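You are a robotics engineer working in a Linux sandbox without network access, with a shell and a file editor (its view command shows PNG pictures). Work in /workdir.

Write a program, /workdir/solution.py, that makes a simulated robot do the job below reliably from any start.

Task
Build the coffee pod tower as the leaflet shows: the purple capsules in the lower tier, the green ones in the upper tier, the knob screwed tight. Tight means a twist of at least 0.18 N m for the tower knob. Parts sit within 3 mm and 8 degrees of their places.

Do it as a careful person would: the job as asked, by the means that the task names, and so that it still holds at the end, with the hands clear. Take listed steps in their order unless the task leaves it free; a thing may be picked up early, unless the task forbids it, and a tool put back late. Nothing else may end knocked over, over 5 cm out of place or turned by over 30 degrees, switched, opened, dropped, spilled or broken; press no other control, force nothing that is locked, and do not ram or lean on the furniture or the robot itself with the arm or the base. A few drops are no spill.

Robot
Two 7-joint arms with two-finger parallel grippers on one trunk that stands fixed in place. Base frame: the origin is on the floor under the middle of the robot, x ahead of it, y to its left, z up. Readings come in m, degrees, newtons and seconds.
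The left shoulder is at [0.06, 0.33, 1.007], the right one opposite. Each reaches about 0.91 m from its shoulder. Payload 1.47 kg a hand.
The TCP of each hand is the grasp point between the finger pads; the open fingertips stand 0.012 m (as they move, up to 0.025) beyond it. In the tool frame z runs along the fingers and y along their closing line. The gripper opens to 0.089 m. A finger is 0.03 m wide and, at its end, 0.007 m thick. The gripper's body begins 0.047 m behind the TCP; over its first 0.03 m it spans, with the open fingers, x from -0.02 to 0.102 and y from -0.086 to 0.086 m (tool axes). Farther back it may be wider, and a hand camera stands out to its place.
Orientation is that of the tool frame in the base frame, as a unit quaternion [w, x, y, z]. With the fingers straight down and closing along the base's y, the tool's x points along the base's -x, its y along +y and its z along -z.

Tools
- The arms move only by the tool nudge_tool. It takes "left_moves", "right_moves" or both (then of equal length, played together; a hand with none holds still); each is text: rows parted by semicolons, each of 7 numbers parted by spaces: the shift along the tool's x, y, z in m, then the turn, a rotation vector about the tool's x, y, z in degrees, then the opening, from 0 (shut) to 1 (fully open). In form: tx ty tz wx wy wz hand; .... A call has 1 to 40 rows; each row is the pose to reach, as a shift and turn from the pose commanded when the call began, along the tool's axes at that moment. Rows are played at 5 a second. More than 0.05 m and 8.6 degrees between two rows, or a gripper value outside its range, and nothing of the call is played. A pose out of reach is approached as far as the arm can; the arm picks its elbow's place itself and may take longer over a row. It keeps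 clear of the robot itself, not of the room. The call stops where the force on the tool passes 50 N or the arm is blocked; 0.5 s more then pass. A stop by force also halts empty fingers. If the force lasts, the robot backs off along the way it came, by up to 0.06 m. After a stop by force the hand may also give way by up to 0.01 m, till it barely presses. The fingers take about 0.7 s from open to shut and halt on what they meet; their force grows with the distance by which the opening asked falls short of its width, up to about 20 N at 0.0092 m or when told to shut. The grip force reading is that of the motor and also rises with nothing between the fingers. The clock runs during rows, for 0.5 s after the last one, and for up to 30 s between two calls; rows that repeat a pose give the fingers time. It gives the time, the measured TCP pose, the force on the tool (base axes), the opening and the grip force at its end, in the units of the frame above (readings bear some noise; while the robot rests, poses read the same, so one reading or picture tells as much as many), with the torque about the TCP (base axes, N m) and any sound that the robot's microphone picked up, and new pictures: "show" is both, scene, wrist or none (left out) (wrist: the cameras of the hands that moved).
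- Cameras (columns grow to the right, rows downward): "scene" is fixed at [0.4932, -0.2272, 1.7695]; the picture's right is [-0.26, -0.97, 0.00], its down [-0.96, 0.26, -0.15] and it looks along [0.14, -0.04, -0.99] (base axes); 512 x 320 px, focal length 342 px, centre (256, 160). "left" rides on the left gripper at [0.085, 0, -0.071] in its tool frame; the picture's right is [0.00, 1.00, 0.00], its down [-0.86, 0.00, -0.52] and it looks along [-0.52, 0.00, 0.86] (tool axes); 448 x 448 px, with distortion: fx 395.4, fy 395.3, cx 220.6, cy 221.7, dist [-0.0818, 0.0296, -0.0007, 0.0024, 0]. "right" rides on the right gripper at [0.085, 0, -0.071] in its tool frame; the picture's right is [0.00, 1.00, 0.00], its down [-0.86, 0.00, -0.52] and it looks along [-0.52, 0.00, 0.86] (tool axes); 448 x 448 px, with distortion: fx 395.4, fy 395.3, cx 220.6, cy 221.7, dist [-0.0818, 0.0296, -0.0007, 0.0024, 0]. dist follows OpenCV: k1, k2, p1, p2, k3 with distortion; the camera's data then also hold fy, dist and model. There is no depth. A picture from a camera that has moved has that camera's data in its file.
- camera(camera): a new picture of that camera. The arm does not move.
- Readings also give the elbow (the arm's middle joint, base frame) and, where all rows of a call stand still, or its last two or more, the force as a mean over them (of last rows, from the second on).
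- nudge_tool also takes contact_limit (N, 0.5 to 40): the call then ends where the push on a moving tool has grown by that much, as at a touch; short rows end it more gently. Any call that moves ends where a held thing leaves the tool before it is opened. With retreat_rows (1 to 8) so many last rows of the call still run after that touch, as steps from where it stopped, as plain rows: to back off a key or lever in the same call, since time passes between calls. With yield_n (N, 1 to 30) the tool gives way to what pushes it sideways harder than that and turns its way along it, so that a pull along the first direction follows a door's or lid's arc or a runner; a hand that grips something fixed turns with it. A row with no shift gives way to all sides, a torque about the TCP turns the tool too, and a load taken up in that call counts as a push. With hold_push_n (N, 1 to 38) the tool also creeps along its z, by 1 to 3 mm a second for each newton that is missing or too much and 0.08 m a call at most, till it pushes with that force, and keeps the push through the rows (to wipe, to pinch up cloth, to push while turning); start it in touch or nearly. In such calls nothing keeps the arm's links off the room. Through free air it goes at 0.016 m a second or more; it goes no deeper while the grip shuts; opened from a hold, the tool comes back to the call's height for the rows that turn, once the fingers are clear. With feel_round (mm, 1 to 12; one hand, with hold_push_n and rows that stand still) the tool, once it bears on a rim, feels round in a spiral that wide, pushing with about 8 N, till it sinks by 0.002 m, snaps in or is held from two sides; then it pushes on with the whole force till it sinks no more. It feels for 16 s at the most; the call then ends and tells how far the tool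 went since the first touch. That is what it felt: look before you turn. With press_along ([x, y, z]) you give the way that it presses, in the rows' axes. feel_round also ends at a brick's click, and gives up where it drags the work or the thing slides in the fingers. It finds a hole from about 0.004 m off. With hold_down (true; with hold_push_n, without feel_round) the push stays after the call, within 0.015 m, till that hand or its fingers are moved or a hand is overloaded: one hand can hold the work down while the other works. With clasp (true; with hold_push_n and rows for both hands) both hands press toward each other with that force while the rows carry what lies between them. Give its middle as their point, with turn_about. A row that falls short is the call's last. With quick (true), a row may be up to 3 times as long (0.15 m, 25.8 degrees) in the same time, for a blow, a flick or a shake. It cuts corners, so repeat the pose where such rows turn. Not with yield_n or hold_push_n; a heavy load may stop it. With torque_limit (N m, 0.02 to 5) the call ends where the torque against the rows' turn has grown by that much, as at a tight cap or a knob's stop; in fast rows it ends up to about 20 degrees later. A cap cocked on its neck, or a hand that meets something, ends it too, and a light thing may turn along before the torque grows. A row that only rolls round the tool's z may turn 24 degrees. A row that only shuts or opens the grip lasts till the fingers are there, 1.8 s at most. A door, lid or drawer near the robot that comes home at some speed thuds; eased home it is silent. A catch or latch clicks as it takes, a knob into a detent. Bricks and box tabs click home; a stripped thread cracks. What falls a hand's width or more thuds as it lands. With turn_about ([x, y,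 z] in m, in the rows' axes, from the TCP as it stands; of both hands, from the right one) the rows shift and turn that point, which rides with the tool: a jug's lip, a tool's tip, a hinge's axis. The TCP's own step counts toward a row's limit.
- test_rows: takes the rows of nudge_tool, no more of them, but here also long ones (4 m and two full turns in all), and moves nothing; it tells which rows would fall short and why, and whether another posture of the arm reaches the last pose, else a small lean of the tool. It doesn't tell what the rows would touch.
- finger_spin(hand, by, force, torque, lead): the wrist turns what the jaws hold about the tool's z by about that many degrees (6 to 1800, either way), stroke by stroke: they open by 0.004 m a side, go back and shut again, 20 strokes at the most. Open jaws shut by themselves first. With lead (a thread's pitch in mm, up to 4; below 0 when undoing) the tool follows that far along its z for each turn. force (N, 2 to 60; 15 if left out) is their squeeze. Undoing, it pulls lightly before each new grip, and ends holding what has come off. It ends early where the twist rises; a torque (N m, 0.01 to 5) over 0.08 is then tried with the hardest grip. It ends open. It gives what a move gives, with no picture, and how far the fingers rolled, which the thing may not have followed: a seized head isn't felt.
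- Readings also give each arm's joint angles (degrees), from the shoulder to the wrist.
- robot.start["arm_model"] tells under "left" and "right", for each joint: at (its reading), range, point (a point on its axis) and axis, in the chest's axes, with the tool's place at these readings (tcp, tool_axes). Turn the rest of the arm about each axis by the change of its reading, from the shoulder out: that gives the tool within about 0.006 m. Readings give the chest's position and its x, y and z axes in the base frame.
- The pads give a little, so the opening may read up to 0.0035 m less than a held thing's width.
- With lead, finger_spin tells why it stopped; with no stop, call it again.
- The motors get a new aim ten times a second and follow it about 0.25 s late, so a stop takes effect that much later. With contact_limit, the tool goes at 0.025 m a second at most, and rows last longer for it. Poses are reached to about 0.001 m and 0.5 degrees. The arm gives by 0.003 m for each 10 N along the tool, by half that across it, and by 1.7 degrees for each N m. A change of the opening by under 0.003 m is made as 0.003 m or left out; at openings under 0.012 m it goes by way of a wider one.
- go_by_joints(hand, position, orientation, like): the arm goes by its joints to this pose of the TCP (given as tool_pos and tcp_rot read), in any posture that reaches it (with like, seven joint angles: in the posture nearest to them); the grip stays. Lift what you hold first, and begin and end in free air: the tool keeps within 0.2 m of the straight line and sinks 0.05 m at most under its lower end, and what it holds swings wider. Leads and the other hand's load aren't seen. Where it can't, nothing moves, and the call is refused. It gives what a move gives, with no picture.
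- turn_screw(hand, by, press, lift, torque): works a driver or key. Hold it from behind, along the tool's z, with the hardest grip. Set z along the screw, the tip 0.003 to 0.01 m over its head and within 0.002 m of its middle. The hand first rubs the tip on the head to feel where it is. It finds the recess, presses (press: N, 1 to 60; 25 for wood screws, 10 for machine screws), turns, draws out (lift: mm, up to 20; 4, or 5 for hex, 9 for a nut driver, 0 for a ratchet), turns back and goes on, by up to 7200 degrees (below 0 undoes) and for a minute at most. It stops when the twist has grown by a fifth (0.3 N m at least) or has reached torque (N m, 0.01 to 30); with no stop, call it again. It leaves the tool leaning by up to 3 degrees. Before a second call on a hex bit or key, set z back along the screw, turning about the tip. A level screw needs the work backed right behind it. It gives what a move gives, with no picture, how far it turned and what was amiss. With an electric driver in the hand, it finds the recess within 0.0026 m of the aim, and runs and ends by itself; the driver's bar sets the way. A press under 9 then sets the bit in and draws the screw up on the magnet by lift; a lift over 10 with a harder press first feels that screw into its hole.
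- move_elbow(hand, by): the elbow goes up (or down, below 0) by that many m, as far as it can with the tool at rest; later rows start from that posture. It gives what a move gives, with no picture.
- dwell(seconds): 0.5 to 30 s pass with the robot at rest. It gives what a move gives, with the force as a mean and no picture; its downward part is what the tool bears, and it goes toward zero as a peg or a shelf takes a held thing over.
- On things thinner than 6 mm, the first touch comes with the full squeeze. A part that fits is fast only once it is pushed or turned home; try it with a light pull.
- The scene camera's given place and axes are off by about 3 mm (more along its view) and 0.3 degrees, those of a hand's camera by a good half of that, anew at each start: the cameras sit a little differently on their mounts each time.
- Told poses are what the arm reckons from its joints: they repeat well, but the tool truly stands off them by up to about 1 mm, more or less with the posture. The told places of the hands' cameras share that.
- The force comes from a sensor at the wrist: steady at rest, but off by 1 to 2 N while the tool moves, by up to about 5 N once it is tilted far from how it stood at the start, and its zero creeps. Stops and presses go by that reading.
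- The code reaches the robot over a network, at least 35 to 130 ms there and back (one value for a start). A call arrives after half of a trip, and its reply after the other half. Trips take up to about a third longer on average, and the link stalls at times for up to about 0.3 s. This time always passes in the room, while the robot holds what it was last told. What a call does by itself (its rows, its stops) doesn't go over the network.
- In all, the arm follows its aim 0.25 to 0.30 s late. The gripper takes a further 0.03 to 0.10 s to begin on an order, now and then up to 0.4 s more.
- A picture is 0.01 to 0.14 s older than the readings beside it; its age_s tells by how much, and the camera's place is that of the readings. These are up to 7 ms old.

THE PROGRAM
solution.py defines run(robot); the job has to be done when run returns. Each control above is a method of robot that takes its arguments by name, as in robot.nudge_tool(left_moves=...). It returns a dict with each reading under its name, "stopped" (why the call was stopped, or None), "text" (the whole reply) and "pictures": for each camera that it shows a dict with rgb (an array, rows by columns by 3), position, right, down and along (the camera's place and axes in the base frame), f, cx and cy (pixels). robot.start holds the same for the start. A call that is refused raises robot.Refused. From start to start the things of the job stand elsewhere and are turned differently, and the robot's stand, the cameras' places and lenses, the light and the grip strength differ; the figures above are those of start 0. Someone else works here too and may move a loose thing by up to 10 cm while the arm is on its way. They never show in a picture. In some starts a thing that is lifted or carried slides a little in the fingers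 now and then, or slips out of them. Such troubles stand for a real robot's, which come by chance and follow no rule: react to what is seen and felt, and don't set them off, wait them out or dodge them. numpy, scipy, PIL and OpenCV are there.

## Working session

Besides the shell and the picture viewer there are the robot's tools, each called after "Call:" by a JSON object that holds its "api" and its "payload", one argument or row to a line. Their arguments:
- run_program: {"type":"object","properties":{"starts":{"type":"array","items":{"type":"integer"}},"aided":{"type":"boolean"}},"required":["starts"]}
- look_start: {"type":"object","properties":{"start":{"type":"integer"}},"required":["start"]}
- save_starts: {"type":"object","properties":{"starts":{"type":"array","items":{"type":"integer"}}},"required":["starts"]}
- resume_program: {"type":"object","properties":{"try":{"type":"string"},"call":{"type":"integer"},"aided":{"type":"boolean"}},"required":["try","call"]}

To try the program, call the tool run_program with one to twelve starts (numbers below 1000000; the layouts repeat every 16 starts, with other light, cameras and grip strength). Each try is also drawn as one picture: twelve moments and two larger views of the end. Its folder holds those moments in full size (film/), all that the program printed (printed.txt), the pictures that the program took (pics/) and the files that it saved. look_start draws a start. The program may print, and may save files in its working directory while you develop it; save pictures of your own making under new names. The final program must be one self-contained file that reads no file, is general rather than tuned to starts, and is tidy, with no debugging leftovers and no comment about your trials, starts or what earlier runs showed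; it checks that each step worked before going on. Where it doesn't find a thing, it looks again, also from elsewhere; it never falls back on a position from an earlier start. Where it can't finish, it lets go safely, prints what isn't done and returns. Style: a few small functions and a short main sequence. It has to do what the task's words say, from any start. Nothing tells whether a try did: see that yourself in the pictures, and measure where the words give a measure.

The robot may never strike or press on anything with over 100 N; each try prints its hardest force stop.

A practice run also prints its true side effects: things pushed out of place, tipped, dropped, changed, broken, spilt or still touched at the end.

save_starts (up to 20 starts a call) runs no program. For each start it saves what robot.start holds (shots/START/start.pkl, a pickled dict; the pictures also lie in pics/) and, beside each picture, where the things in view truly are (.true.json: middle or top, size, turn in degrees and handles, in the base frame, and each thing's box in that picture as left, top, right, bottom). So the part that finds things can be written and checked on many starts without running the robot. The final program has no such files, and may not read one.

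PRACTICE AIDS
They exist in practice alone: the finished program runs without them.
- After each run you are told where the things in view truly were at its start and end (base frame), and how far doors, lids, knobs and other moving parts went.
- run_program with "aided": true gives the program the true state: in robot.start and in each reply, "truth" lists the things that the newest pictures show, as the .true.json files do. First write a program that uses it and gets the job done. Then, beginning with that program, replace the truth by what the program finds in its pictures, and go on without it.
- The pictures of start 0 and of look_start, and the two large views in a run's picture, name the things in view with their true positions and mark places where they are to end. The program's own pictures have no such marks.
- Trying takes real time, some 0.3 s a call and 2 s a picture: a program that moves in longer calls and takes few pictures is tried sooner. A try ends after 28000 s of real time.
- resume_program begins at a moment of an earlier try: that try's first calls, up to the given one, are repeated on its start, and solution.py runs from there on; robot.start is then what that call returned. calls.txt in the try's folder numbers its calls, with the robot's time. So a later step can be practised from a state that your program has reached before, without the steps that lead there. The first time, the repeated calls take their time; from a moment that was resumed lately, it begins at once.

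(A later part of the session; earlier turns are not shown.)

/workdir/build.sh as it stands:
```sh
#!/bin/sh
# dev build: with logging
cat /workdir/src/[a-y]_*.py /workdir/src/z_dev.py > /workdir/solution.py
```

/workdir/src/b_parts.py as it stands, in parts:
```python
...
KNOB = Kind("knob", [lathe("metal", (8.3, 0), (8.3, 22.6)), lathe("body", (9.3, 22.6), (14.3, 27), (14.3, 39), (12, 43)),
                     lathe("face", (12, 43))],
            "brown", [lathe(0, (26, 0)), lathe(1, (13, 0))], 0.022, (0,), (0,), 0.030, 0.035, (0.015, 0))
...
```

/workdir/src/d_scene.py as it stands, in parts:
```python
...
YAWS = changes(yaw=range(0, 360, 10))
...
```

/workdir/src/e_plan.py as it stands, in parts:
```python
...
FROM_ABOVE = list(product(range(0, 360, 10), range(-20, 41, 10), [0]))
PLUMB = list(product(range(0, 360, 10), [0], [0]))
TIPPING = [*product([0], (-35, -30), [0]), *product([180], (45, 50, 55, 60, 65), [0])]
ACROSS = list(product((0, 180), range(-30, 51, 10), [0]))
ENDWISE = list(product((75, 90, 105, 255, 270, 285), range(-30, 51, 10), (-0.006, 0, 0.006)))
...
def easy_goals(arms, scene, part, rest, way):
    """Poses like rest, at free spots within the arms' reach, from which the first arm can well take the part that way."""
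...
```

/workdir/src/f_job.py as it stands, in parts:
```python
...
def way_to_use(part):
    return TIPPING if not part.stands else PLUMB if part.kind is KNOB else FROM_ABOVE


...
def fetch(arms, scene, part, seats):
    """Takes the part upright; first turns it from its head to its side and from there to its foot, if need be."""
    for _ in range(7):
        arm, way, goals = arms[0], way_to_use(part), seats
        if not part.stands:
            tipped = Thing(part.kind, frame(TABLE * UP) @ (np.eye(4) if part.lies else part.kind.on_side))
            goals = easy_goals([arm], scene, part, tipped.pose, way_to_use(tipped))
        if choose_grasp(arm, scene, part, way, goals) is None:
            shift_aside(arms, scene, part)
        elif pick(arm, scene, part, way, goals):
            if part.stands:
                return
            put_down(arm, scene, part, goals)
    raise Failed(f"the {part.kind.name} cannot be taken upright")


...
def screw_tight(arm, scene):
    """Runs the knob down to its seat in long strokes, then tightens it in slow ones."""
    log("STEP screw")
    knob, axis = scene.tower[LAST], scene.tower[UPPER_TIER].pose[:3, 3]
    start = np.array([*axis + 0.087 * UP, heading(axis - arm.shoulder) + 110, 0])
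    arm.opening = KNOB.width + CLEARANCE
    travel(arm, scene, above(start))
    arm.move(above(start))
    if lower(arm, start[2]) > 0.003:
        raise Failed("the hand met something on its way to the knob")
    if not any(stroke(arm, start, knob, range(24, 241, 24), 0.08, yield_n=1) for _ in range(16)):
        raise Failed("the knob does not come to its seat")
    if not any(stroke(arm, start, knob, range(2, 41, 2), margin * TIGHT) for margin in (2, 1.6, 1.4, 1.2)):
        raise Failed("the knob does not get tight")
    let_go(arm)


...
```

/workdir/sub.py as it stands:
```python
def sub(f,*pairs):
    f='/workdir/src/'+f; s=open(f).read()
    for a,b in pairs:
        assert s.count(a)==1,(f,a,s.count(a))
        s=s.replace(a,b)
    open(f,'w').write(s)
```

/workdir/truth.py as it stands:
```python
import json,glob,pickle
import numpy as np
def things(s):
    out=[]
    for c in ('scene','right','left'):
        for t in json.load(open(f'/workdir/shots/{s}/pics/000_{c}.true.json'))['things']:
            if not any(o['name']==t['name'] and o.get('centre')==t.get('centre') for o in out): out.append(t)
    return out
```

```bash
cd /workdir; python3 - <<'E'
from sub import sub
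sub('e_plan.py',("ACROSS = ","FLIPPING = list(product(range(0, 360, 30), (-35, 60, 65), [0]))\nACROSS = "))
sub('f_job.py',
("for margin in (2, 1.6, 1.4, 1.2))","for margin in (1.75, 1.5, 1.3, 1.15))"),
("    return TIPPING if not part.stands else PLUMB if part.kind is KNOB else FROM_ABOVE\n",
 "    if not part.stands:\n        return TIPPING if part.lies else FLIPPING\n    return PLUMB if part.kind is KNOB else FROM_ABOVE\n"),
("""            goals = easy_goals([arm], scene, part, tipped.pose, way_to_use(tipped))
""","""            goals = easy_goals([arm], scene, part, tipped.pose, way_to_use(tipped))
            goals = (goals[:, None] @ YAWS[::36 if part.lies else 3]).reshape(-1, 4, 4)
"""))
E
cat offline.py | head -60
```

```text
# kinematic dry run of the whole job on recorded scenes, with perception stubbed
from dev import *
import time,sys,os,pickle,types
from fake import Fake
from truth import things
G=load_src(); G['log']=lambda *a:None
g=types.SimpleNamespace(**G)
def scene_of(run):
    f=f'/workdir/v/scene_{run}.pkl'
    sc=g.Scene(); sc.wall,sc.area,L=pickle.load(open(f,'rb')); K={G[n].name:G[n] for n in NAMES.values()}
    sc.fixtures,sc.loose,tw=[[g.Thing(K[n],p,1) for n,p in l] for l in L]; sc.tower={0:tw[0]}
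    return sc
def dry(run,mode):
    sc=scene_of(run); F=Fake(G,int(run.split('start')[1])%16); arms=(g.Arm(F,'right'),g.Arm(F,'left')); out=[]
    for t in sc.loose:
        if mode=='head' and t.kind in (g.KNOB,g.GREEN): t.pose=g.frame((*t.middle[:2,3],0.74+t.kind.height))@g.frame(turn=g.UP*np.random.uniform(0,360))@g.frame(turn=(0,180,0))
        if mode=='head' and t.kind in (g.PURPLE,g.SPACER): t.pose=g.frame((*t.middle[:2,3],0.74))@g.frame(turn=g.UP*np.random.uniform(0,360))@t.kind.on_side
    H=dict(G)
    def seated(a,s,n,seat): s.tower[n]=g.Thing(g.PLAN[n][0],seat)
    G.update(View=lambda arm:None,see_again=lambda a,p:True,see_in_hand=lambda a:None,see_tower=lambda v,t:t,check_seated=seated,check_grip=lambda a:None)
    def lg(*a):
        if a[0] in('  grasp','  place'):
            h=a[1]; out.append('%s(%.0f,%.0f)'%(a[0][2],h[3]-g.heading(h[:3]-arms[0].shoulder),h[4]))
        if a[0]=='  turned': F.pull=True
    G['log']=lg
    g.park(arms[1],sc); g.look_from(arms[0],sc,g.VIEWPOINTS+g.ELSEWHERE[np.random.randint(3)])
    t0=time.time()
    try:
        for n in sc.missing:
            out.append('| '+g.PLAN[n][0].name[:3]); g.add_part(arms,sc,n)
        g.screw_tight(arms[0],sc); g.look_round(arms[0],sc,sc.tower[0],0.96); g.park(arms[0],sc)
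    except g.Failed as e: out.append('FAILED '+str(e))
    G.update(H)
    Q=np.array(F.hist['right']); L=arms[0].links(Q)[1]
    print(run,'%.0fs'%(time.time()-t0),len(F.calls),'calls',sum(c[1] for c in F.calls if c[0]=='nudge'),'rows; qmin',Q.min(0).round(),'qmax',Q.max(0).round(),'elbow %.3f W %.3f'%(L[:,3,1].min()-sc.wall,L[:,4,1].min()-sc.wall),'left',len(F.hist['left']),'\n   ',' '.join(out),flush=True)
for run in sys.argv[2:]: dry(run,sys.argv[1])
```

```bash
cd /workdir; ./build.sh; (OMP_NUM_THREADS=1 timeout 1500 python3 offline.py head 012_start0 012_start5 012_start7 012_start9 011_start2 > v/off.txt 2>&1 &)
```

```text
(no output)
```

Call:
{"api": "run_program", "payload": {
  "starts": [10,11,12,13,14,15,2,5,7,9],
  "aided": true
}}

```text
start 10: the program ran to its end; ended at 616 s after 344 calls; force stops 0; side effects: none; picture: runs/025_start10/film.png
truly, at the start (base frame, m): pod tower base middle [0.529, -0.21, 0.799], turned 9.0 degrees; pod tier middle [0.679, -0.039, 0.755], turned -168.0 degrees; purple coffee capsule middle [0.545, -0.031, 0.762], turned -27.0 degrees; purple coffee capsule middle [0.53, -0.345, 0.762], turned -43.0 degrees; purple coffee capsule middle [0.439, -0.019, 0.762], turned -169.0 degrees; purple coffee capsule middle [0.396, -0.464, 0.762], turned -130.0 degrees; pod tier middle [0.673, -0.428, 0.755], turned 46.0 degrees; green coffee capsule middle [0.385, -0.302, 0.762], turned -52.0 degrees; green coffee capsule middle [0.408, -0.15, 0.762], turned -86.0 degrees; green coffee capsule middle [0.476, -0.438, 0.762], turned -6.0 degrees; green coffee capsule middle [0.442, 0.061, 0.762], turned 131.0 degrees; spacer sleeve middle [0.375, 0.051, 0.756], turned -83.0 degrees; tower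 knob middle [0.458, -0.319, 0.755], turned -94.0 degrees; label middle [0.561, 0.115, 0.815], turned -90.0 degrees
truly, at the end (base frame, m): pod tower base middle [0.527, -0.212, 0.798], turned -1.0 degrees; pod tier middle [0.527, -0.212, 0.769], turned -180.0 degrees; purple coffee capsule middle [0.491, -0.175, 0.779], turned -48.0 degrees; purple coffee capsule middle [0.564, -0.176, 0.779], turned -52.0 degrees; purple coffee capsule middle [0.49, -0.249, 0.779], turned -178.0 degrees; pod tier middle [0.527, -0.212, 0.831], turned -1.0 degrees; green coffee capsule middle [0.49, -0.175, 0.841], turned -55.0 degrees; green coffee capsule middle [0.565, -0.175, 0.841], turned -142.0 degrees; green coffee capsule middle [0.49, -0.248, 0.841], turned -18.0 degrees; green coffee capsule middle [0.563, -0.249, 0.841], turned 29.0 degrees; spacer sleeve middle [0.527, -0.212, 0.8], turned -91.0 degrees; tower knob middle [0.527, -0.212, 0.867], turned 55.0 degrees; mailer right outer wall middle [0.503, 0.307, 0.741], turned to 0.0 degrees (shut 90.0, open 0.0); mailer right wall top middle [0.503, 0.269, 0.741], turned to 0.0 degrees (shut 90.0, open 0.0); mailer right inner wall middle [0.503, 0.232, 0.741], turned to 0.0 degrees (shut 90.0, open 0.0); mailer right back ear middle [0.603, 0.315, 0.741], turned to 0.0 degrees (shut 90.0, open 0.0)
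truly, parts that move: mailer right outer wall turns from 90 (shut) to 0 (open) degrees: 0 at the start, 0 to 0 on the way, 0 at the end; mailer right wall top turns from 90 (shut) to 0 (open) degrees: 0 at the start, 0 to 0 on the way, 0 at the end; mailer right inner wall turns from 90 (shut) to 0 (open) degrees: 0 at the start, 0 to 0 on the way, 0 at the end; mailer front wall turns from 90 (shut) to 0 (open) degrees: 0 at the start, 0 to 0 on the way, 0 at the end; mailer right front ear turns from 90 (shut) to 0 (open) degrees: -0 at the start, -0 to -0 on the way, -0 at the end; mailer right back ear turns from 90 (shut) to 0 (open) degrees: 0 at the start, 0 to 0 on the way, 0 at the end
The tower is built and its knob is tight.

start 11: the program ran to its end; ended at 784 s after 432 calls; force stops 0; side effects: none; picture: runs/025_start11/film.png
truly, at the start (base frame, m): pod tower base middle [0.622, -0.209, 0.799], turned -122.0 degrees; pod tier middle [0.636, -0.036, 0.755], turned -167.0 degrees; purple coffee capsule middle [0.424, -0.062, 0.762], turned 179.0 degrees; purple coffee capsule middle [0.783, -0.266, 0.762], turned -166.0 degrees; purple coffee capsule middle [0.508, -0.038, 0.762], turned -57.0 degrees; purple coffee capsule middle [0.411, -0.151, 0.762], turned 101.0 degrees; pod tier middle [0.731, -0.387, 0.755], turned -83.0 degrees; green coffee capsule middle [0.487, -0.163, 0.762], turned -163.0 degrees; green coffee capsule middle [0.759, -0.088, 0.762], turned -132.0 degrees; green coffee capsule middle [0.614, -0.351, 0.762], turned -84.0 degrees; green coffee capsule middle [0.455, 0.057, 0.762], turned 164.0 degrees; spacer sleeve middle [0.508, -0.365, 0.756], turned 79.0 degrees; tower knob middle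 [0.444, -0.322, 0.755], turned 154.0 degrees; label middle [0.611, 0.165, 0.815], turned -90.0 degrees; label feeder middle [0.646, 0.165, 0.777], turned -90.0 degrees; mailer right inner wall middle [0.553, 0.282, 0.741], turned to 0.0 degrees (shut 90.0, open 0.0)
truly, at the end (base frame, m): pod tower base middle [0.618, -0.208, 0.799], turned -121.0 degrees; pod tier middle [0.619, -0.208, 0.769], turned 151.0 degrees; purple coffee capsule middle [0.634, -0.258, 0.779], turned -126.0 degrees; purple coffee capsule middle [0.605, -0.157, 0.779], turned -57.0 degrees; purple coffee capsule middle [0.568, -0.222, 0.779], turned 107.0 degrees; pod tier middle [0.619, -0.208, 0.817], turned -121.0 degrees; green coffee capsule middle [0.487, -0.163, 0.762], turned -163.0 degrees; green coffee capsule middle [0.759, -0.088, 0.762], turned -132.0 degrees; green coffee capsule middle [0.455, 0.057, 0.762], turned 164.0 degrees; tower knob middle [0.444, -0.322, 0.755], turned 154.0 degrees; mailer right inner wall middle [0.553, 0.282, 0.741], turned to 0.0 degrees (shut 90.0, open 0.0); label middle [0.611, 0.165, 0.815], turned -90.0 degrees
truly, parts that move: mailer right inner wall turns from 90 (shut) to 0 (open) degrees: 0 at the start, 0 to 0 on the way, 0 at the end; mailer right outer wall turns from 90 (shut) to 0 (open) degrees: 0 at the start, 0 to 0 on the way, 0 at the end; mailer right wall top turns from 90 (shut) to 0 (open) degrees: 0 at the start, 0 to 0 on the way, 0 at the end; mailer right front ear turns from 90 (shut) to 0 (open) degrees: -0 at the start, -0 to -0 on the way, -0 at the end
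Held up: the purple capsule is no longer where it was.
Held up: the tower is no longer where it was.
Held up: no purple capsule is to be seen.
Held up: no purple capsule is to be seen.
Held up: no purple capsule is to be seen.
Held up: no purple capsule is to be seen.
Held up: no purple capsule is to be seen.
Held up: no purple capsule is to be seen.
Not done: placing a purple capsule, placing a purple capsule, placing a purple capsule, placing a purple capsule, placing a spacer, placing a tier, placing a green capsule, placing a green capsule, placing a green capsule, placing a green capsule, placing a knob, tightening the knob

start 12: the program ran to its end; ended at 609 s after 355 calls; force stops 7, the hardest at 65 N; side effects: tower decaf2 is still touched; tower decaf3 is still touched; tower knob is still touched; picture: runs/025_start12/film.png
truly, at the start (base frame, m): pod tower base middle [0.566, -0.246, 0.799], turned -88.0 degrees; pod tier middle [0.704, -0.071, 0.755], turned -11.0 degrees; purple coffee capsule middle [0.532, -0.017, 0.762], turned 4.0 degrees; purple coffee capsule middle [0.45, -0.146, 0.762], turned 59.0 degrees; purple coffee capsule middle [0.347, -0.255, 0.762], turned -84.0 degrees; purple coffee capsule middle [0.543, -0.365, 0.762], turned 71.0 degrees; pod tier middle [0.696, -0.384, 0.755], turned -89.0 degrees; green coffee capsule middle [0.451, -0.371, 0.762], turned -26.0 degrees; green coffee capsule middle [0.744, -0.203, 0.762], turned 132.0 degrees; green coffee capsule middle [0.527, -0.468, 0.762], turned 178.0 degrees; green coffee capsule middle [0.4, 0.064, 0.762], turned 19.0 degrees; spacer sleeve middle [0.372, -0.127, 0.756], turned 135.0 degrees; tower knob middle [0.398, -0.447,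 0.755], turned 35.0 degrees; label middle [0.561, 0.115, 0.815], turned -90.0 degrees; label feeder middle [0.596, 0.115, 0.777], turned -90.0 degrees; mailer right inner wall middle [0.503, 0.232, 0.741], turned to 0.0 degrees (shut 90.0, open 0.0)
truly, at the end (base frame, m): pod tower base middle [0.427, -0.107, 0.804], turned -15.0 degrees; pod tier middle [0.43, -0.106, 0.837], turned 75.0 degrees; purple coffee capsule middle [0.47, -0.081, 0.78], turned 113.0 degrees; purple coffee capsule middle [0.381, -0.134, 0.791], turned 113.0 degrees; purple coffee capsule middle [0.452, -0.153, 0.784], turned -92.0 degrees; purple coffee capsule middle [0.399, -0.063, 0.786], turned -146.0 degrees; pod tier middle [0.423, -0.108, 0.775], turned -15.0 degrees; green coffee capsule middle [0.388, -0.131, 0.855], turned 53.0 degrees; green coffee capsule middle [0.459, -0.151, 0.846], turned 146.0 degrees; green coffee capsule middle [0.479, -0.079, 0.841], turned 168.0 degrees; green coffee capsule middle [0.407, -0.059, 0.848], turned 84.0 degrees; spacer sleeve middle [0.427, -0.107, 0.806], turned 165.0 degrees; tower knob middle [0.435, -0.104, 0.879], turned 84.0 degrees; label middle [0.561, 0.115, 0.815], turned -90.0 degrees; label feeder middle [0.596, 0.115, 0.777], turned -90.0 degrees; mailer front wall middle [0.402, 0.445, 0.741], turned to 0.0 degrees (shut 90.0, open 0.0)
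truly, parts that move: mailer right inner wall turns from 90 (shut) to 0 (open) degrees: 0 at the start, 0 to 0 on the way, 0 at the end; mailer front wall turns from 90 (shut) to 0 (open) degrees: 0 at the start, 0 to 0 on the way, 0 at the end; mailer right outer wall turns from 90 (shut) to 0 (open) degrees: 0 at the start, 0 to 0 on the way, 0 at the end; mailer right front ear turns from 90 (shut) to 0 (open) degrees: -0 at the start, -0 to -0 on the way, -0 at the end
Held up: the knob is no longer where it was.
Held up: the knob does not catch the thread.
Held up: stopped in row 4 (right hand): the force on the tool passed its limit at 50 N (the readings are from after the stop); the commanded pose is now the measured one.
Held up: stopped in row 4 (right hand): the force on the tool passed its limit at 50 N (the readings are from after the stop); the commanded pose is now the measured one.
Held up: stopped in row 4 (right hand): the force on the tool passed its limit at 65 N (the readings are from after the stop); the commanded pose is now the measured one.
Held up: stopped in row 4 (right hand): the force on the tool passed its limit at 55 N (the readings are from after the stop); the commanded pose is now the measured one.
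Held up: stopped in row 4 (right hand): the force on the tool passed its limit at 54 N (the readings are from after the stop); the commanded pose is now the measured one.
Held up: stopped in row 4 (right hand): the force on the tool passed its limit at 52 N (the readings are from after the stop); the commanded pose is now the measured one.
Not done: placing a knob, tightening the knob

start 13: the program ran to its end; ended at 814 s after 429 calls; force stops 0; side effects: none; picture: runs/025_start13/film.png
truly, at the start (base frame, m): pod tower base middle [0.608, -0.148, 0.799], turned -94.0 degrees; pod tier middle [0.649, 0.007, 0.755], turned -1.0 degrees; purple coffee capsule middle [0.39, -0.147, 0.762], turned 67.0 degrees; purple coffee capsule middle [0.494, -0.165, 0.762], turned 69.0 degrees; purple coffee capsule middle [0.478, -0.086, 0.762], turned -5.0 degrees; purple coffee capsule middle [0.368, -0.384, 0.762], turned -146.0 degrees; pod tier middle [0.682, -0.349, 0.755], turned 48.0 degrees; green coffee capsule middle [0.479, -0.291, 0.762], turned -92.0 degrees; green coffee capsule middle [0.465, 0.076, 0.762], turned 99.0 degrees; green coffee capsule middle [0.518, -0.41, 0.762], turned -106.0 degrees; green coffee capsule middle [0.721, -0.142, 0.762], turned 84.0 degrees; spacer sleeve middle [0.547, 0.035, 0.756], turned -33.0 degrees; tower knob middle [0.474, -0.006, 0.755], turned -93.0 degrees; label middle [0.56, 0.165, 0.815], turned -90.0 degrees; label feeder middle [0.596, 0.165, 0.777], turned -90.0 degrees; mailer right inner wall middle [0.503, 0.282, 0.741], turned to 0.0 degrees (shut 90.0, open 0.0)
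truly, at the end (base frame, m): pod tower base middle [0.597, -0.152, 0.799], turned -105.0 degrees; pod tier middle [0.597, -0.152, 0.769], turned -20.0 degrees; purple coffee capsule middle [0.549, -0.174, 0.779], turned -4.0 degrees; purple coffee capsule middle [0.643, -0.13, 0.779], turned 51.0 degrees; purple coffee capsule middle [0.575, -0.105, 0.779], turned -117.0 degrees; purple coffee capsule middle [0.619, -0.2, 0.779], turned 122.0 degrees; pod tier middle [0.597, -0.152, 0.817], turned 71.0 degrees; green coffee capsule middle [0.479, -0.291, 0.762], turned -92.0 degrees; green coffee capsule middle [0.465, 0.076, 0.762], turned 99.0 degrees; green coffee capsule middle [0.721, -0.142, 0.762], turned 84.0 degrees; spacer sleeve middle [0.547, 0.035, 0.756], turned -33.0 degrees; tower knob middle [0.474, -0.006, 0.755], turned -93.0 degrees; mailer right front ear middle [0.403, 0.365, 0.741], turned to -0.0 degrees (shut 90.0, open 0.0); mailer front wall middle [0.402, 0.495, 0.741], turned to 0.0 degrees (shut 90.0, open 0.0); mailer right outer wall middle [0.503, 0.357, 0.741], turned to 0.0 degrees (shut 90.0, open 0.0); mailer middle [0.503, 0.495, 0.741], turned -90.0 degrees
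truly, parts that move: mailer right inner wall turns from 90 (shut) to 0 (open) degrees: 0 at the start, 0 to 0 on the way, 0 at the end; mailer right front ear turns from 90 (shut) to 0 (open) degrees: -0 at the start, -0 to -0 on the way, -0 at the end; mailer right outer wall turns from 90 (shut) to 0 (open) degrees: 0 at the start, 0 to 0 on the way, 0 at the end; mailer right wall top turns from 90 (shut) to 0 (open) degrees: 0 at the start, 0 to 0 on the way, 0 at the end; mailer front wall turns from 90 (shut) to 0 (open) degrees: 0 at the start, 0 to 0 on the way, 0 at the end
Held up: the purple capsule does not go into its place.
Held up: the right hand fell short of its pose.
Held up: the right hand fell short of its pose.
Held up: the tier does not sit in its place.
Held up: no purple capsule is to be seen.
Held up: no purple capsule is to be seen.
Held up: the tower is no longer where it was.
Held up: the tower is no longer where it was.
Not done: placing a purple capsule, placing a purple capsule, placing a purple capsule, placing a purple capsule, placing a spacer, placing a tier, placing a green capsule, placing a green capsule, placing a green capsule, placing a green capsule, placing a knob, tightening the knob

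start 14: the program ran to its end; ended at 597 s after 325 calls; force stops 0; side effects: none; picture: runs/025_start14/film.png
truly, at the start (base frame, m): pod tower base middle [0.653, -0.269, 0.799], turned 141.0 degrees; pod tier middle [0.665, -0.1, 0.755], turned -82.0 degrees; purple coffee capsule middle [0.437, 0.033, 0.762], turned -173.0 degrees; purple coffee capsule middle [0.461, -0.369, 0.762], turned -25.0 degrees; purple coffee capsule middle [0.527, -0.276, 0.762], turned -6.0 degrees; purple coffee capsule middle [0.442, -0.284, 0.762], turned -85.0 degrees; pod tier middle [0.635, -0.478, 0.755], turned -89.0 degrees; green coffee capsule middle [0.385, -0.461, 0.762], turned -168.0 degrees; green coffee capsule middle [0.501, -0.086, 0.762], turned -148.0 degrees; green coffee capsule middle [0.477, -0.492, 0.762], turned 3.0 degrees; green coffee capsule middle [0.465, -0.195, 0.762], turned -168.0 degrees; spacer sleeve middle [0.365, -0.288, 0.756], turned 113.0 degrees; tower knob middle [0.39, -0.075, 0.755], turned 24.0 degrees; label middle [0.561, 0.065, 0.815], turned -90.0 degrees; label feeder middle [0.596, 0.065, 0.777], turned -90.0 degrees
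truly, at the end (base frame, m): pod tower base middle [0.646, -0.268, 0.798], turned 131.0 degrees; pod tier middle [0.647, -0.269, 0.769], turned -137.0 degrees; purple coffee capsule middle [0.645, -0.321, 0.779], turned -137.0 degrees; purple coffee capsule middle [0.699, -0.27, 0.779], turned -15.0 degrees; purple coffee capsule middle [0.648, -0.216, 0.779], turned -71.0 degrees; pod tier middle [0.647, -0.268, 0.831], turned -138.0 degrees; green coffee capsule middle [0.645, -0.32, 0.841], turned 174.0 degrees; green coffee capsule middle [0.649, -0.216, 0.841], turned -114.0 degrees; green coffee capsule middle [0.699, -0.27, 0.841], turned 177.0 degrees; spacer sleeve middle [0.646, -0.268, 0.8], turned 133.0 degrees; tower knob middle [0.646, -0.268, 0.867], turned -162.0 degrees; mailer front wall middle [0.402, 0.395, 0.741], turned to 0.0 degrees (shut 90.0, open 0.0); mailer left front ear middle [0.403, 0.525, 0.741], turned to -0.0 degrees (shut 90.0, open 0.0); mailer middle [0.503, 0.395, 0.741], turned -90.0 degrees; mailer left outer wall middle [0.503, 0.533, 0.741], turned to 0.0 degrees (shut 90.0, open 0.0); mailer right front ear middle [0.403, 0.265, 0.741], turned to -0.0 degrees (shut 90.0, open 0.0)
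truly, parts that move: mailer front wall turns from 90 (shut) to 0 (open) degrees: 0 at the start, 0 to 0 on the way, 0 at the end; mailer right front ear turns from 90 (shut) to 0 (open) degrees: -0 at the start, -0 to -0 on the way, -0 at the end; mailer left front ear turns from 90 (shut) to 0 (open) degrees: -0 at the start, -0 to -0 on the way, -0 at the end; mailer right inner wall turns from 90 (shut) to 0 (open) degrees: 0 at the start, 0 to 0 on the way, 0 at the end; mailer left outer wall turns from 90 (shut) to 0 (open) degrees: 0 at the start, 0 to 0 on the way, 0 at the end
The tower is built and its knob is tight.

start 15: the program ran to its end; ended at 635 s after 345 calls; force stops 0; side effects: none; picture: runs/025_start15/film.png
truly, at the start (base frame, m): pod tower base middle [0.686, -0.176, 0.799], turned 76.0 degrees; pod tier middle [0.683, 0.022, 0.755], turned -87.0 degrees; purple coffee capsule middle [0.487, -0.007, 0.762], turned -90.0 degrees; purple coffee capsule middle [0.397, -0.245, 0.762], turned -112.0 degrees; purple coffee capsule middle [0.411, -0.168, 0.762], turned -178.0 degrees; purple coffee capsule middle [0.449, -0.091, 0.762], turned -12.0 degrees; pod tier middle [0.741, -0.33, 0.755], turned 8.0 degrees; green coffee capsule middle [0.43, -0.387, 0.762], turned -69.0 degrees; green coffee capsule middle [0.474, 0.062, 0.762], turned 92.0 degrees; green coffee capsule middle [0.608, -0.354, 0.762], turned 122.0 degrees; green coffee capsule middle [0.54, -0.216, 0.762], turned -80.0 degrees; spacer sleeve middle [0.573, -0.059, 0.756], turned 154.0 degrees; tower knob middle [0.523, -0.145, 0.755], turned -105.0 degrees; label middle [0.611, 0.165, 0.815], turned -90.0 degrees; label feeder middle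 [0.646, 0.165, 0.777], turned -90.0 degrees
truly, at the end (base frame, m): pod tower base middle [0.685, -0.174, 0.798], turned 68.0 degrees; pod tier middle [0.685, -0.173, 0.831], turned -111.0 degrees; purple coffee capsule middle [0.638, -0.194, 0.779], turned -134.0 degrees; purple coffee capsule middle [0.734, -0.153, 0.779], turned 133.0 degrees; purple coffee capsule middle [0.706, -0.22, 0.779], turned 108.0 degrees; purple coffee capsule middle [0.666, -0.125, 0.779], turned -21.0 degrees; pod tier middle [0.685, -0.173, 0.769], turned 68.0 degrees; green coffee capsule middle [0.705, -0.221, 0.841], turned -25.0 degrees; green coffee capsule middle [0.638, -0.194, 0.841], turned 76.0 degrees; green coffee capsule middle [0.665, -0.126, 0.841], turned -149.0 degrees; green coffee capsule middle [0.733, -0.153, 0.841], turned -89.0 degrees; spacer sleeve middle [0.685, -0.174, 0.8], turned 159.0 degrees; tower knob middle [0.685, -0.174, 0.867], turned -137.0 degrees; mailer right outer wall middle [0.553, 0.357, 0.741], turned to 0.0 degrees (shut 90.0, open 0.0); mailer right wall top middle [0.553, 0.319, 0.741], turned to 0.0 degrees (shut 90.0, open 0.0); mailer right inner wall middle [0.553, 0.282, 0.741], turned to 0.0 degrees (shut 90.0, open 0.0)
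truly, parts that move: mailer right outer wall turns from 90 (shut) to 0 (open) degrees: 0 at the start, 0 to 0 on the way, 0 at the end; mailer right wall top turns from 90 (shut) to 0 (open) degrees: 0 at the start, 0 to 0 on the way, 0 at the end; mailer right inner wall turns from 90 (shut) to 0 (open) degrees: 0 at the start, 0 to 0 on the way, 0 at the end; mailer right front ear turns from 90 (shut) to 0 (open) degrees: -0 at the start, -0 to -0 on the way, -0 at the end
Held up: the knob does not sit in its place.
The tower is built and its knob is tight.

start 2: the program ran to its end; ended at 626 s after 350 calls; force stops 0; side effects: none; picture: runs/025_start2/film.png
truly, at the start (base frame, m): pod tower base middle [0.553, -0.211, 0.799], turned 92.0 degrees; pod tier middle [0.535, -0.052, 0.755], turned 76.0 degrees; purple coffee capsule middle [0.392, -0.01, 0.762], turned -68.0 degrees; purple coffee capsule middle [0.426, -0.312, 0.762], turned -33.0 degrees; purple coffee capsule middle [0.329, 0.084, 0.762], turned -149.0 degrees; purple coffee capsule middle [0.369, -0.42, 0.762], turned -105.0 degrees; pod tier middle [0.617, -0.4, 0.755], turned -156.0 degrees; green coffee capsule middle [0.439, -0.222, 0.762], turned 47.0 degrees; green coffee capsule middle [0.391, -0.093, 0.762], turned -110.0 degrees; green coffee capsule middle [0.663, -0.206, 0.762], turned -46.0 degrees; green coffee capsule middle [0.331, -0.201, 0.762], turned -59.0 degrees; spacer sleeve middle [0.647, -0.12, 0.756], turned -96.0 degrees; tower knob middle [0.47, -0.445, 0.755], turned 6.0 degrees; label middle [0.51, 0.115, 0.815], turned -90.0 degrees; label feeder middle [0.546, 0.115, 0.777], turned -90.0 degrees; mailer right inner wall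 middle [0.453, 0.232, 0.741], turned to 0.0 degrees (shut 90.0, open 0.0)
truly, at the end (base frame, m): pod tower base middle [0.551, -0.209, 0.798], turned 93.0 degrees; pod tier middle [0.551, -0.209, 0.769], turned 94.0 degrees; purple coffee capsule middle [0.516, -0.249, 0.779], turned -67.0 degrees; purple coffee capsule middle [0.511, -0.175, 0.779], turned 22.0 degrees; green coffee capsule middle [0.511, -0.175, 0.841], turned 43.0 degrees; green coffee capsule middle [0.517, -0.248, 0.841], turned -45.0 degrees; green coffee capsule middle [0.584, -0.168, 0.841], turned -32.0 degrees; spacer sleeve middle [0.551, -0.209, 0.8], turned -87.0 degrees; mailer right inner wall middle [0.453, 0.232, 0.741], turned to 0.0 degrees (shut 90.0, open 0.0); label middle [0.51, 0.115, 0.815], turned -90.0 degrees
truly, parts that move: mailer right inner wall turns from 90 (shut) to 0 (open) degrees: 0 at the start, 0 to 0 on the way, 0 at the end; mailer right outer wall turns from 90 (shut) to 0 (open) degrees: 0 at the start, 0 to 0 on the way, 0 at the end; mailer right front ear turns from 90 (shut) to 0 (open) degrees: -0 at the start, -0 to -0 on the way, -0 at the end; mailer front wall turns from 90 (shut) to 0 (open) degrees: 0 at the start, 0 to 0 on the way, 0 at the end; mailer left front ear turns from 90 (shut) to 0 (open) degrees: -0 at the start, -0 to -0 on the way, -0 at the end
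The tower is built and its knob is tight.

start 5: the program ran to its end; ended at 759 s after 420 calls; force stops 0; side effects: none; picture: runs/025_start5/film.png
truly, at the start (base frame, m): pod tower base middle [0.542, -0.203, 0.799], turned -103.0 degrees; pod tier middle [0.593, -0.007, 0.755], turned -117.0 degrees; purple coffee capsule middle [0.351, 0.033, 0.762], turned -90.0 degrees; purple coffee capsule middle [0.4, -0.38, 0.762], turned 99.0 degrees; purple coffee capsule middle [0.35, -0.093, 0.762], turned 87.0 degrees; purple coffee capsule middle [0.321, -0.405, 0.762], turned 96.0 degrees; pod tier middle [0.601, -0.379, 0.755], turned 104.0 degrees; green coffee capsule middle [0.433, -0.056, 0.762], turned 18.0 degrees; green coffee capsule middle [0.368, 0.133, 0.762], turned 73.0 degrees; green coffee capsule middle [0.374, -0.257, 0.762], turned 90.0 degrees; green coffee capsule middle [0.379, -0.178, 0.762], turned 117.0 degrees; spacer sleeve middle [0.319, -0.244, 0.756], turned -113.0 degrees; tower knob middle [0.654, -0.197, 0.755], turned 144.0 degrees; label middle [0.51, 0.165, 0.815], turned -90.0 degrees; label feeder middle [0.546, 0.165, 0.777], turned -90.0 degrees; mailer right inner wall middle [0.453, 0.282, 0.741], turned to 0.0 degrees (shut 90.0, open 0.0)
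truly, at the end (base frame, m): pod tower base middle [0.541, -0.203, 0.798], turned -104.0 degrees; pod tier middle [0.541, -0.203, 0.831], turned -104.0 degrees; purple coffee capsule middle [0.496, -0.231, 0.779], turned -75.0 degrees; green coffee capsule middle [0.497, -0.231, 0.841], turned 2.0 degrees; green coffee capsule middle [0.569, -0.249, 0.841], turned 54.0 degrees; green coffee capsule middle [0.515, -0.159, 0.841], turned 141.0 degrees; tower knob middle [0.541, -0.203, 0.867], turned -165.0 degrees; label middle [0.51, 0.165, 0.815], turned -90.0 degrees; label feeder middle [0.546, 0.165, 0.777], turned -90.0 degrees
truly, parts that move: mailer right inner wall turns from 90 (shut) to 0 (open) degrees: 0 at the start, 0 to 0 on the way, 0 at the end; mailer right outer wall turns from 90 (shut) to 0 (open) degrees: 0 at the start, 0 to 0 on the way, 0 at the end; mailer right wall top turns from 90 (shut) to 0 (open) degrees: 0 at the start, 0 to 0 on the way, 0 at the end; mailer right front ear turns from 90 (shut) to 0 (open) degrees: -0 at the start, -0 to -0 on the way, -0 at the end
Held up: the green capsule is no longer where it was.
The tower is built and its knob is tight.

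start 7: the program ran to its end; ended at 680 s after 359 calls; force stops 0; side effects: none; picture: runs/025_start7/film.png
truly, at the start (base frame, m): pod tower base middle [0.628, -0.295, 0.799], turned 86.0 degrees; pod tier middle [0.616, -0.09, 0.755], turned -85.0 degrees; purple coffee capsule middle [0.392, -0.164, 0.762], turned 114.0 degrees; purple coffee capsule middle [0.368, -0.258, 0.762], turned 7.0 degrees; purple coffee capsule middle [0.345, -0.498, 0.762], turned -90.0 degrees; purple coffee capsule middle [0.385, -0.41, 0.762], turned -121.0 degrees; pod tier middle [0.634, -0.437, 0.755], turned -86.0 degrees; green coffee capsule middle [0.463, -0.288, 0.762], turned -175.0 degrees; green coffee capsule middle [0.49, -0.133, 0.762], turned 15.0 degrees; green coffee capsule middle [0.485, -0.534, 0.762], turned 52.0 degrees; green coffee capsule middle [0.376, -0.007, 0.762], turned 90.0 degrees; spacer sleeve middle [0.529, -0.299, 0.756], turned -96.0 degrees; tower knob middle [0.631, -0.539, 0.755], turned -23.0 degrees; label middle [0.51, 0.065, 0.815], turned -90.0 degrees; label feeder middle [0.546, 0.065, 0.777], turned -90.0 degrees; mailer right inner wall middle [0.453, 0.182, 0.741], turned to 0.0 degrees (shut 90.0, open 0.0)
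truly, at the end (base frame, m): pod tower base middle [0.622, -0.298, 0.798], turned 83.0 degrees; pod tier middle [0.623, -0.298, 0.831], turned -96.0 degrees; purple coffee capsule middle [0.583, -0.33, 0.779], turned 132.0 degrees; purple coffee capsule middle [0.664, -0.264, 0.779], turned 47.0 degrees; purple coffee capsule middle [0.656, -0.337, 0.779], turned 136.0 degrees; purple coffee capsule middle [0.59, -0.256, 0.779], turned 21.0 degrees; pod tier middle [0.622, -0.298, 0.769], turned -96.0 degrees; green coffee capsule middle [0.664, -0.265, 0.841], turned 179.0 degrees; green coffee capsule middle [0.591, -0.257, 0.841], turned 63.0 degrees; green coffee capsule middle [0.583, -0.33, 0.841], turned 30.0 degrees; green coffee capsule middle [0.656, -0.338, 0.841], turned 78.0 degrees; spacer sleeve middle [0.623, -0.298, 0.8], turned -96.0 degrees; tower knob middle [0.622, -0.298, 0.867], turned 40.0 degrees; mailer front wall middle [0.352, 0.395, 0.741], turned to 0.0 degrees (shut 90.0, open 0.0); mailer middle [0.453, 0.395, 0.741], turned -90.0 degrees; mailer back wall middle [0.554, 0.395, 0.741], turned to -0.0 degrees (shut 90.0, open 0.0)
truly, parts that move: mailer right inner wall turns from 90 (shut) to 0 (open) degrees: 0 at the start, 0 to 0 on the way, 0 at the end; mailer back wall turns from 90 (shut) to 0 (open) degrees: -0 at the start, -0 to -0 on the way, -0 at the end; mailer right outer wall turns from 90 (shut) to 0 (open) degrees: 0 at the start, 0 to 0 on the way, 0 at the end; mailer right back ear turns from 90 (shut) to 0 (open) degrees: 0 at the start, 0 to 0 on the way, 0 at the end; mailer right wall top turns from 90 (shut) to 0 (open) degrees: 0 at the start, 0 to 0 on the way, 0 at the end; mailer front wall turns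 from 90 (shut) to 0 (open) degrees: 0 at the start, 0 to 0 on the way, 0 at the end; mailer right front ear turns from 90 (shut) to 0 (open) degrees: -0 at the start, -0 to -0 on the way, -0 at the end; mailer left outer wall turns from 90 (shut) to 0 (open) degrees: 0 at the start, 0 to 0 on the way, 0 at the end
The tower is built and its knob is tight.

start 9: the program ran to its end; ended at 574 s after 313 calls; force stops 7, the hardest at 63 N; side effects: tower decaf0 is still touched; tower decaf2 is still touched; picture: runs/025_start9/film.png
truly, at the start (base frame, m): pod tower base middle [0.644, -0.183, 0.799], turned -90.0 degrees; pod tier middle [0.68, -0.017, 0.755], turned 44.0 degrees; purple coffee capsule middle [0.434, -0.038, 0.762], turned -73.0 degrees; purple coffee capsule middle [0.469, -0.34, 0.762], turned -136.0 degrees; purple coffee capsule middle [0.62, -0.306, 0.762], turned -96.0 degrees; purple coffee capsule middle [0.793, -0.182, 0.762], turned -1.0 degrees; pod tier middle [0.736, -0.367, 0.755], turned -102.0 degrees; green coffee capsule middle [0.428, -0.256, 0.762], turned -95.0 degrees; green coffee capsule middle [0.524, 0.069, 0.762], turned 28.0 degrees; green coffee capsule middle [0.589, -0.39, 0.762], turned 160.0 degrees; green coffee capsule middle [0.51, -0.189, 0.762], turned -13.0 degrees; spacer sleeve middle [0.411, 0.037, 0.756], turned 173.0 degrees; tower knob middle [0.506, -0.119, 0.755], turned -103.0 degrees; label middle [0.61, 0.165, 0.815], turned -90.0 degrees; label feeder middle [0.646, 0.165, 0.777], turned -90.0 degrees
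truly, at the end (base frame, m): pod tower base middle [0.54, -0.039, 0.798], turned 87.0 degrees; pod tier middle [0.54, -0.039, 0.769], turned 177.0 degrees; purple coffee capsule middle [0.504, -0.002, 0.779], turned 162.0 degrees; purple coffee capsule middle [0.579, -0.005, 0.779], turned -26.0 degrees; purple coffee capsule middle [0.5, -0.074, 0.779], turned 84.0 degrees; purple coffee capsule middle [0.575, -0.077, 0.779], turned 149.0 degrees; pod tier middle [0.54, -0.039, 0.831], turned 90.0 degrees; green coffee capsule middle [0.578, 0.001, 0.845], turned 61.0 degrees; green coffee capsule middle [0.503, -0.075, 0.842], turned -148.0 degrees; green coffee capsule middle [0.502, -0.002, 0.841], turned 50.0 degrees; green coffee capsule middle [0.577, -0.075, 0.843], turned 113.0 degrees; spacer sleeve middle [0.54, -0.039, 0.8], turned -2.0 degrees; tower knob middle [0.54, -0.039, 0.874], turned -131.0 degrees; label middle [0.61, 0.165, 0.815], turned -90.0 degrees; label feeder middle [0.646, 0.165, 0.777], turned -90.0 degrees; pod tower leaflet middle [0.953, -0.135, 0.873], turned -85.0 degrees
truly, parts that move: mailer right outer wall turns from 90 (shut) to 0 (open) degrees: 0 at the start, 0 to 0 on the way, 0 at the end; mailer right wall top turns from 90 (shut) to 0 (open) degrees: 0 at the start, 0 to 0 on the way, 0 at the end; mailer right front ear turns from 90 (shut) to 0 (open) degrees: -0 at the start, -0 to -0 on the way, -0 at the end; mailer right inner wall turns from 90 (shut) to 0 (open) degrees: 0 at the start, 0 to 0 on the way, 0 at the end; mailer right lid wing turns from 90 (shut) to 0 (open) degrees: 0 at the start, 0 to 0 on the way, 0 at the end
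Held up: the fingers missed the green capsule.
Held up: the knob does not catch the thread.
Held up: stopped in row 4 (right hand): the force on the tool passed its limit at 50 N (the readings are from after the stop); the commanded pose is now the measured one.
Held up: stopped in row 4 (right hand): the force on the tool passed its limit at 63 N (the readings are from after the stop); the commanded pose is now the measured one.
Held up: stopped in row 4 (right hand): the force on the tool passed its limit at 62 N (the readings are from after the stop); the commanded pose is now the measured one.
Held up: stopped in row 4 (right hand): the force on the tool passed its limit at 62 N (the readings are from after the stop); the commanded pose is now the measured one.
Held up: stopped in row 4 (right hand): the force on the tool passed its limit at 50 N (the readings are from after the stop); the commanded pose is now the measured one.
Held up: stopped in row 4 (right hand): the force on the tool passed its limit at 59 N (the readings are from after the stop); the commanded pose is now the measured one.
Not done: placing a knob, tightening the knob
```

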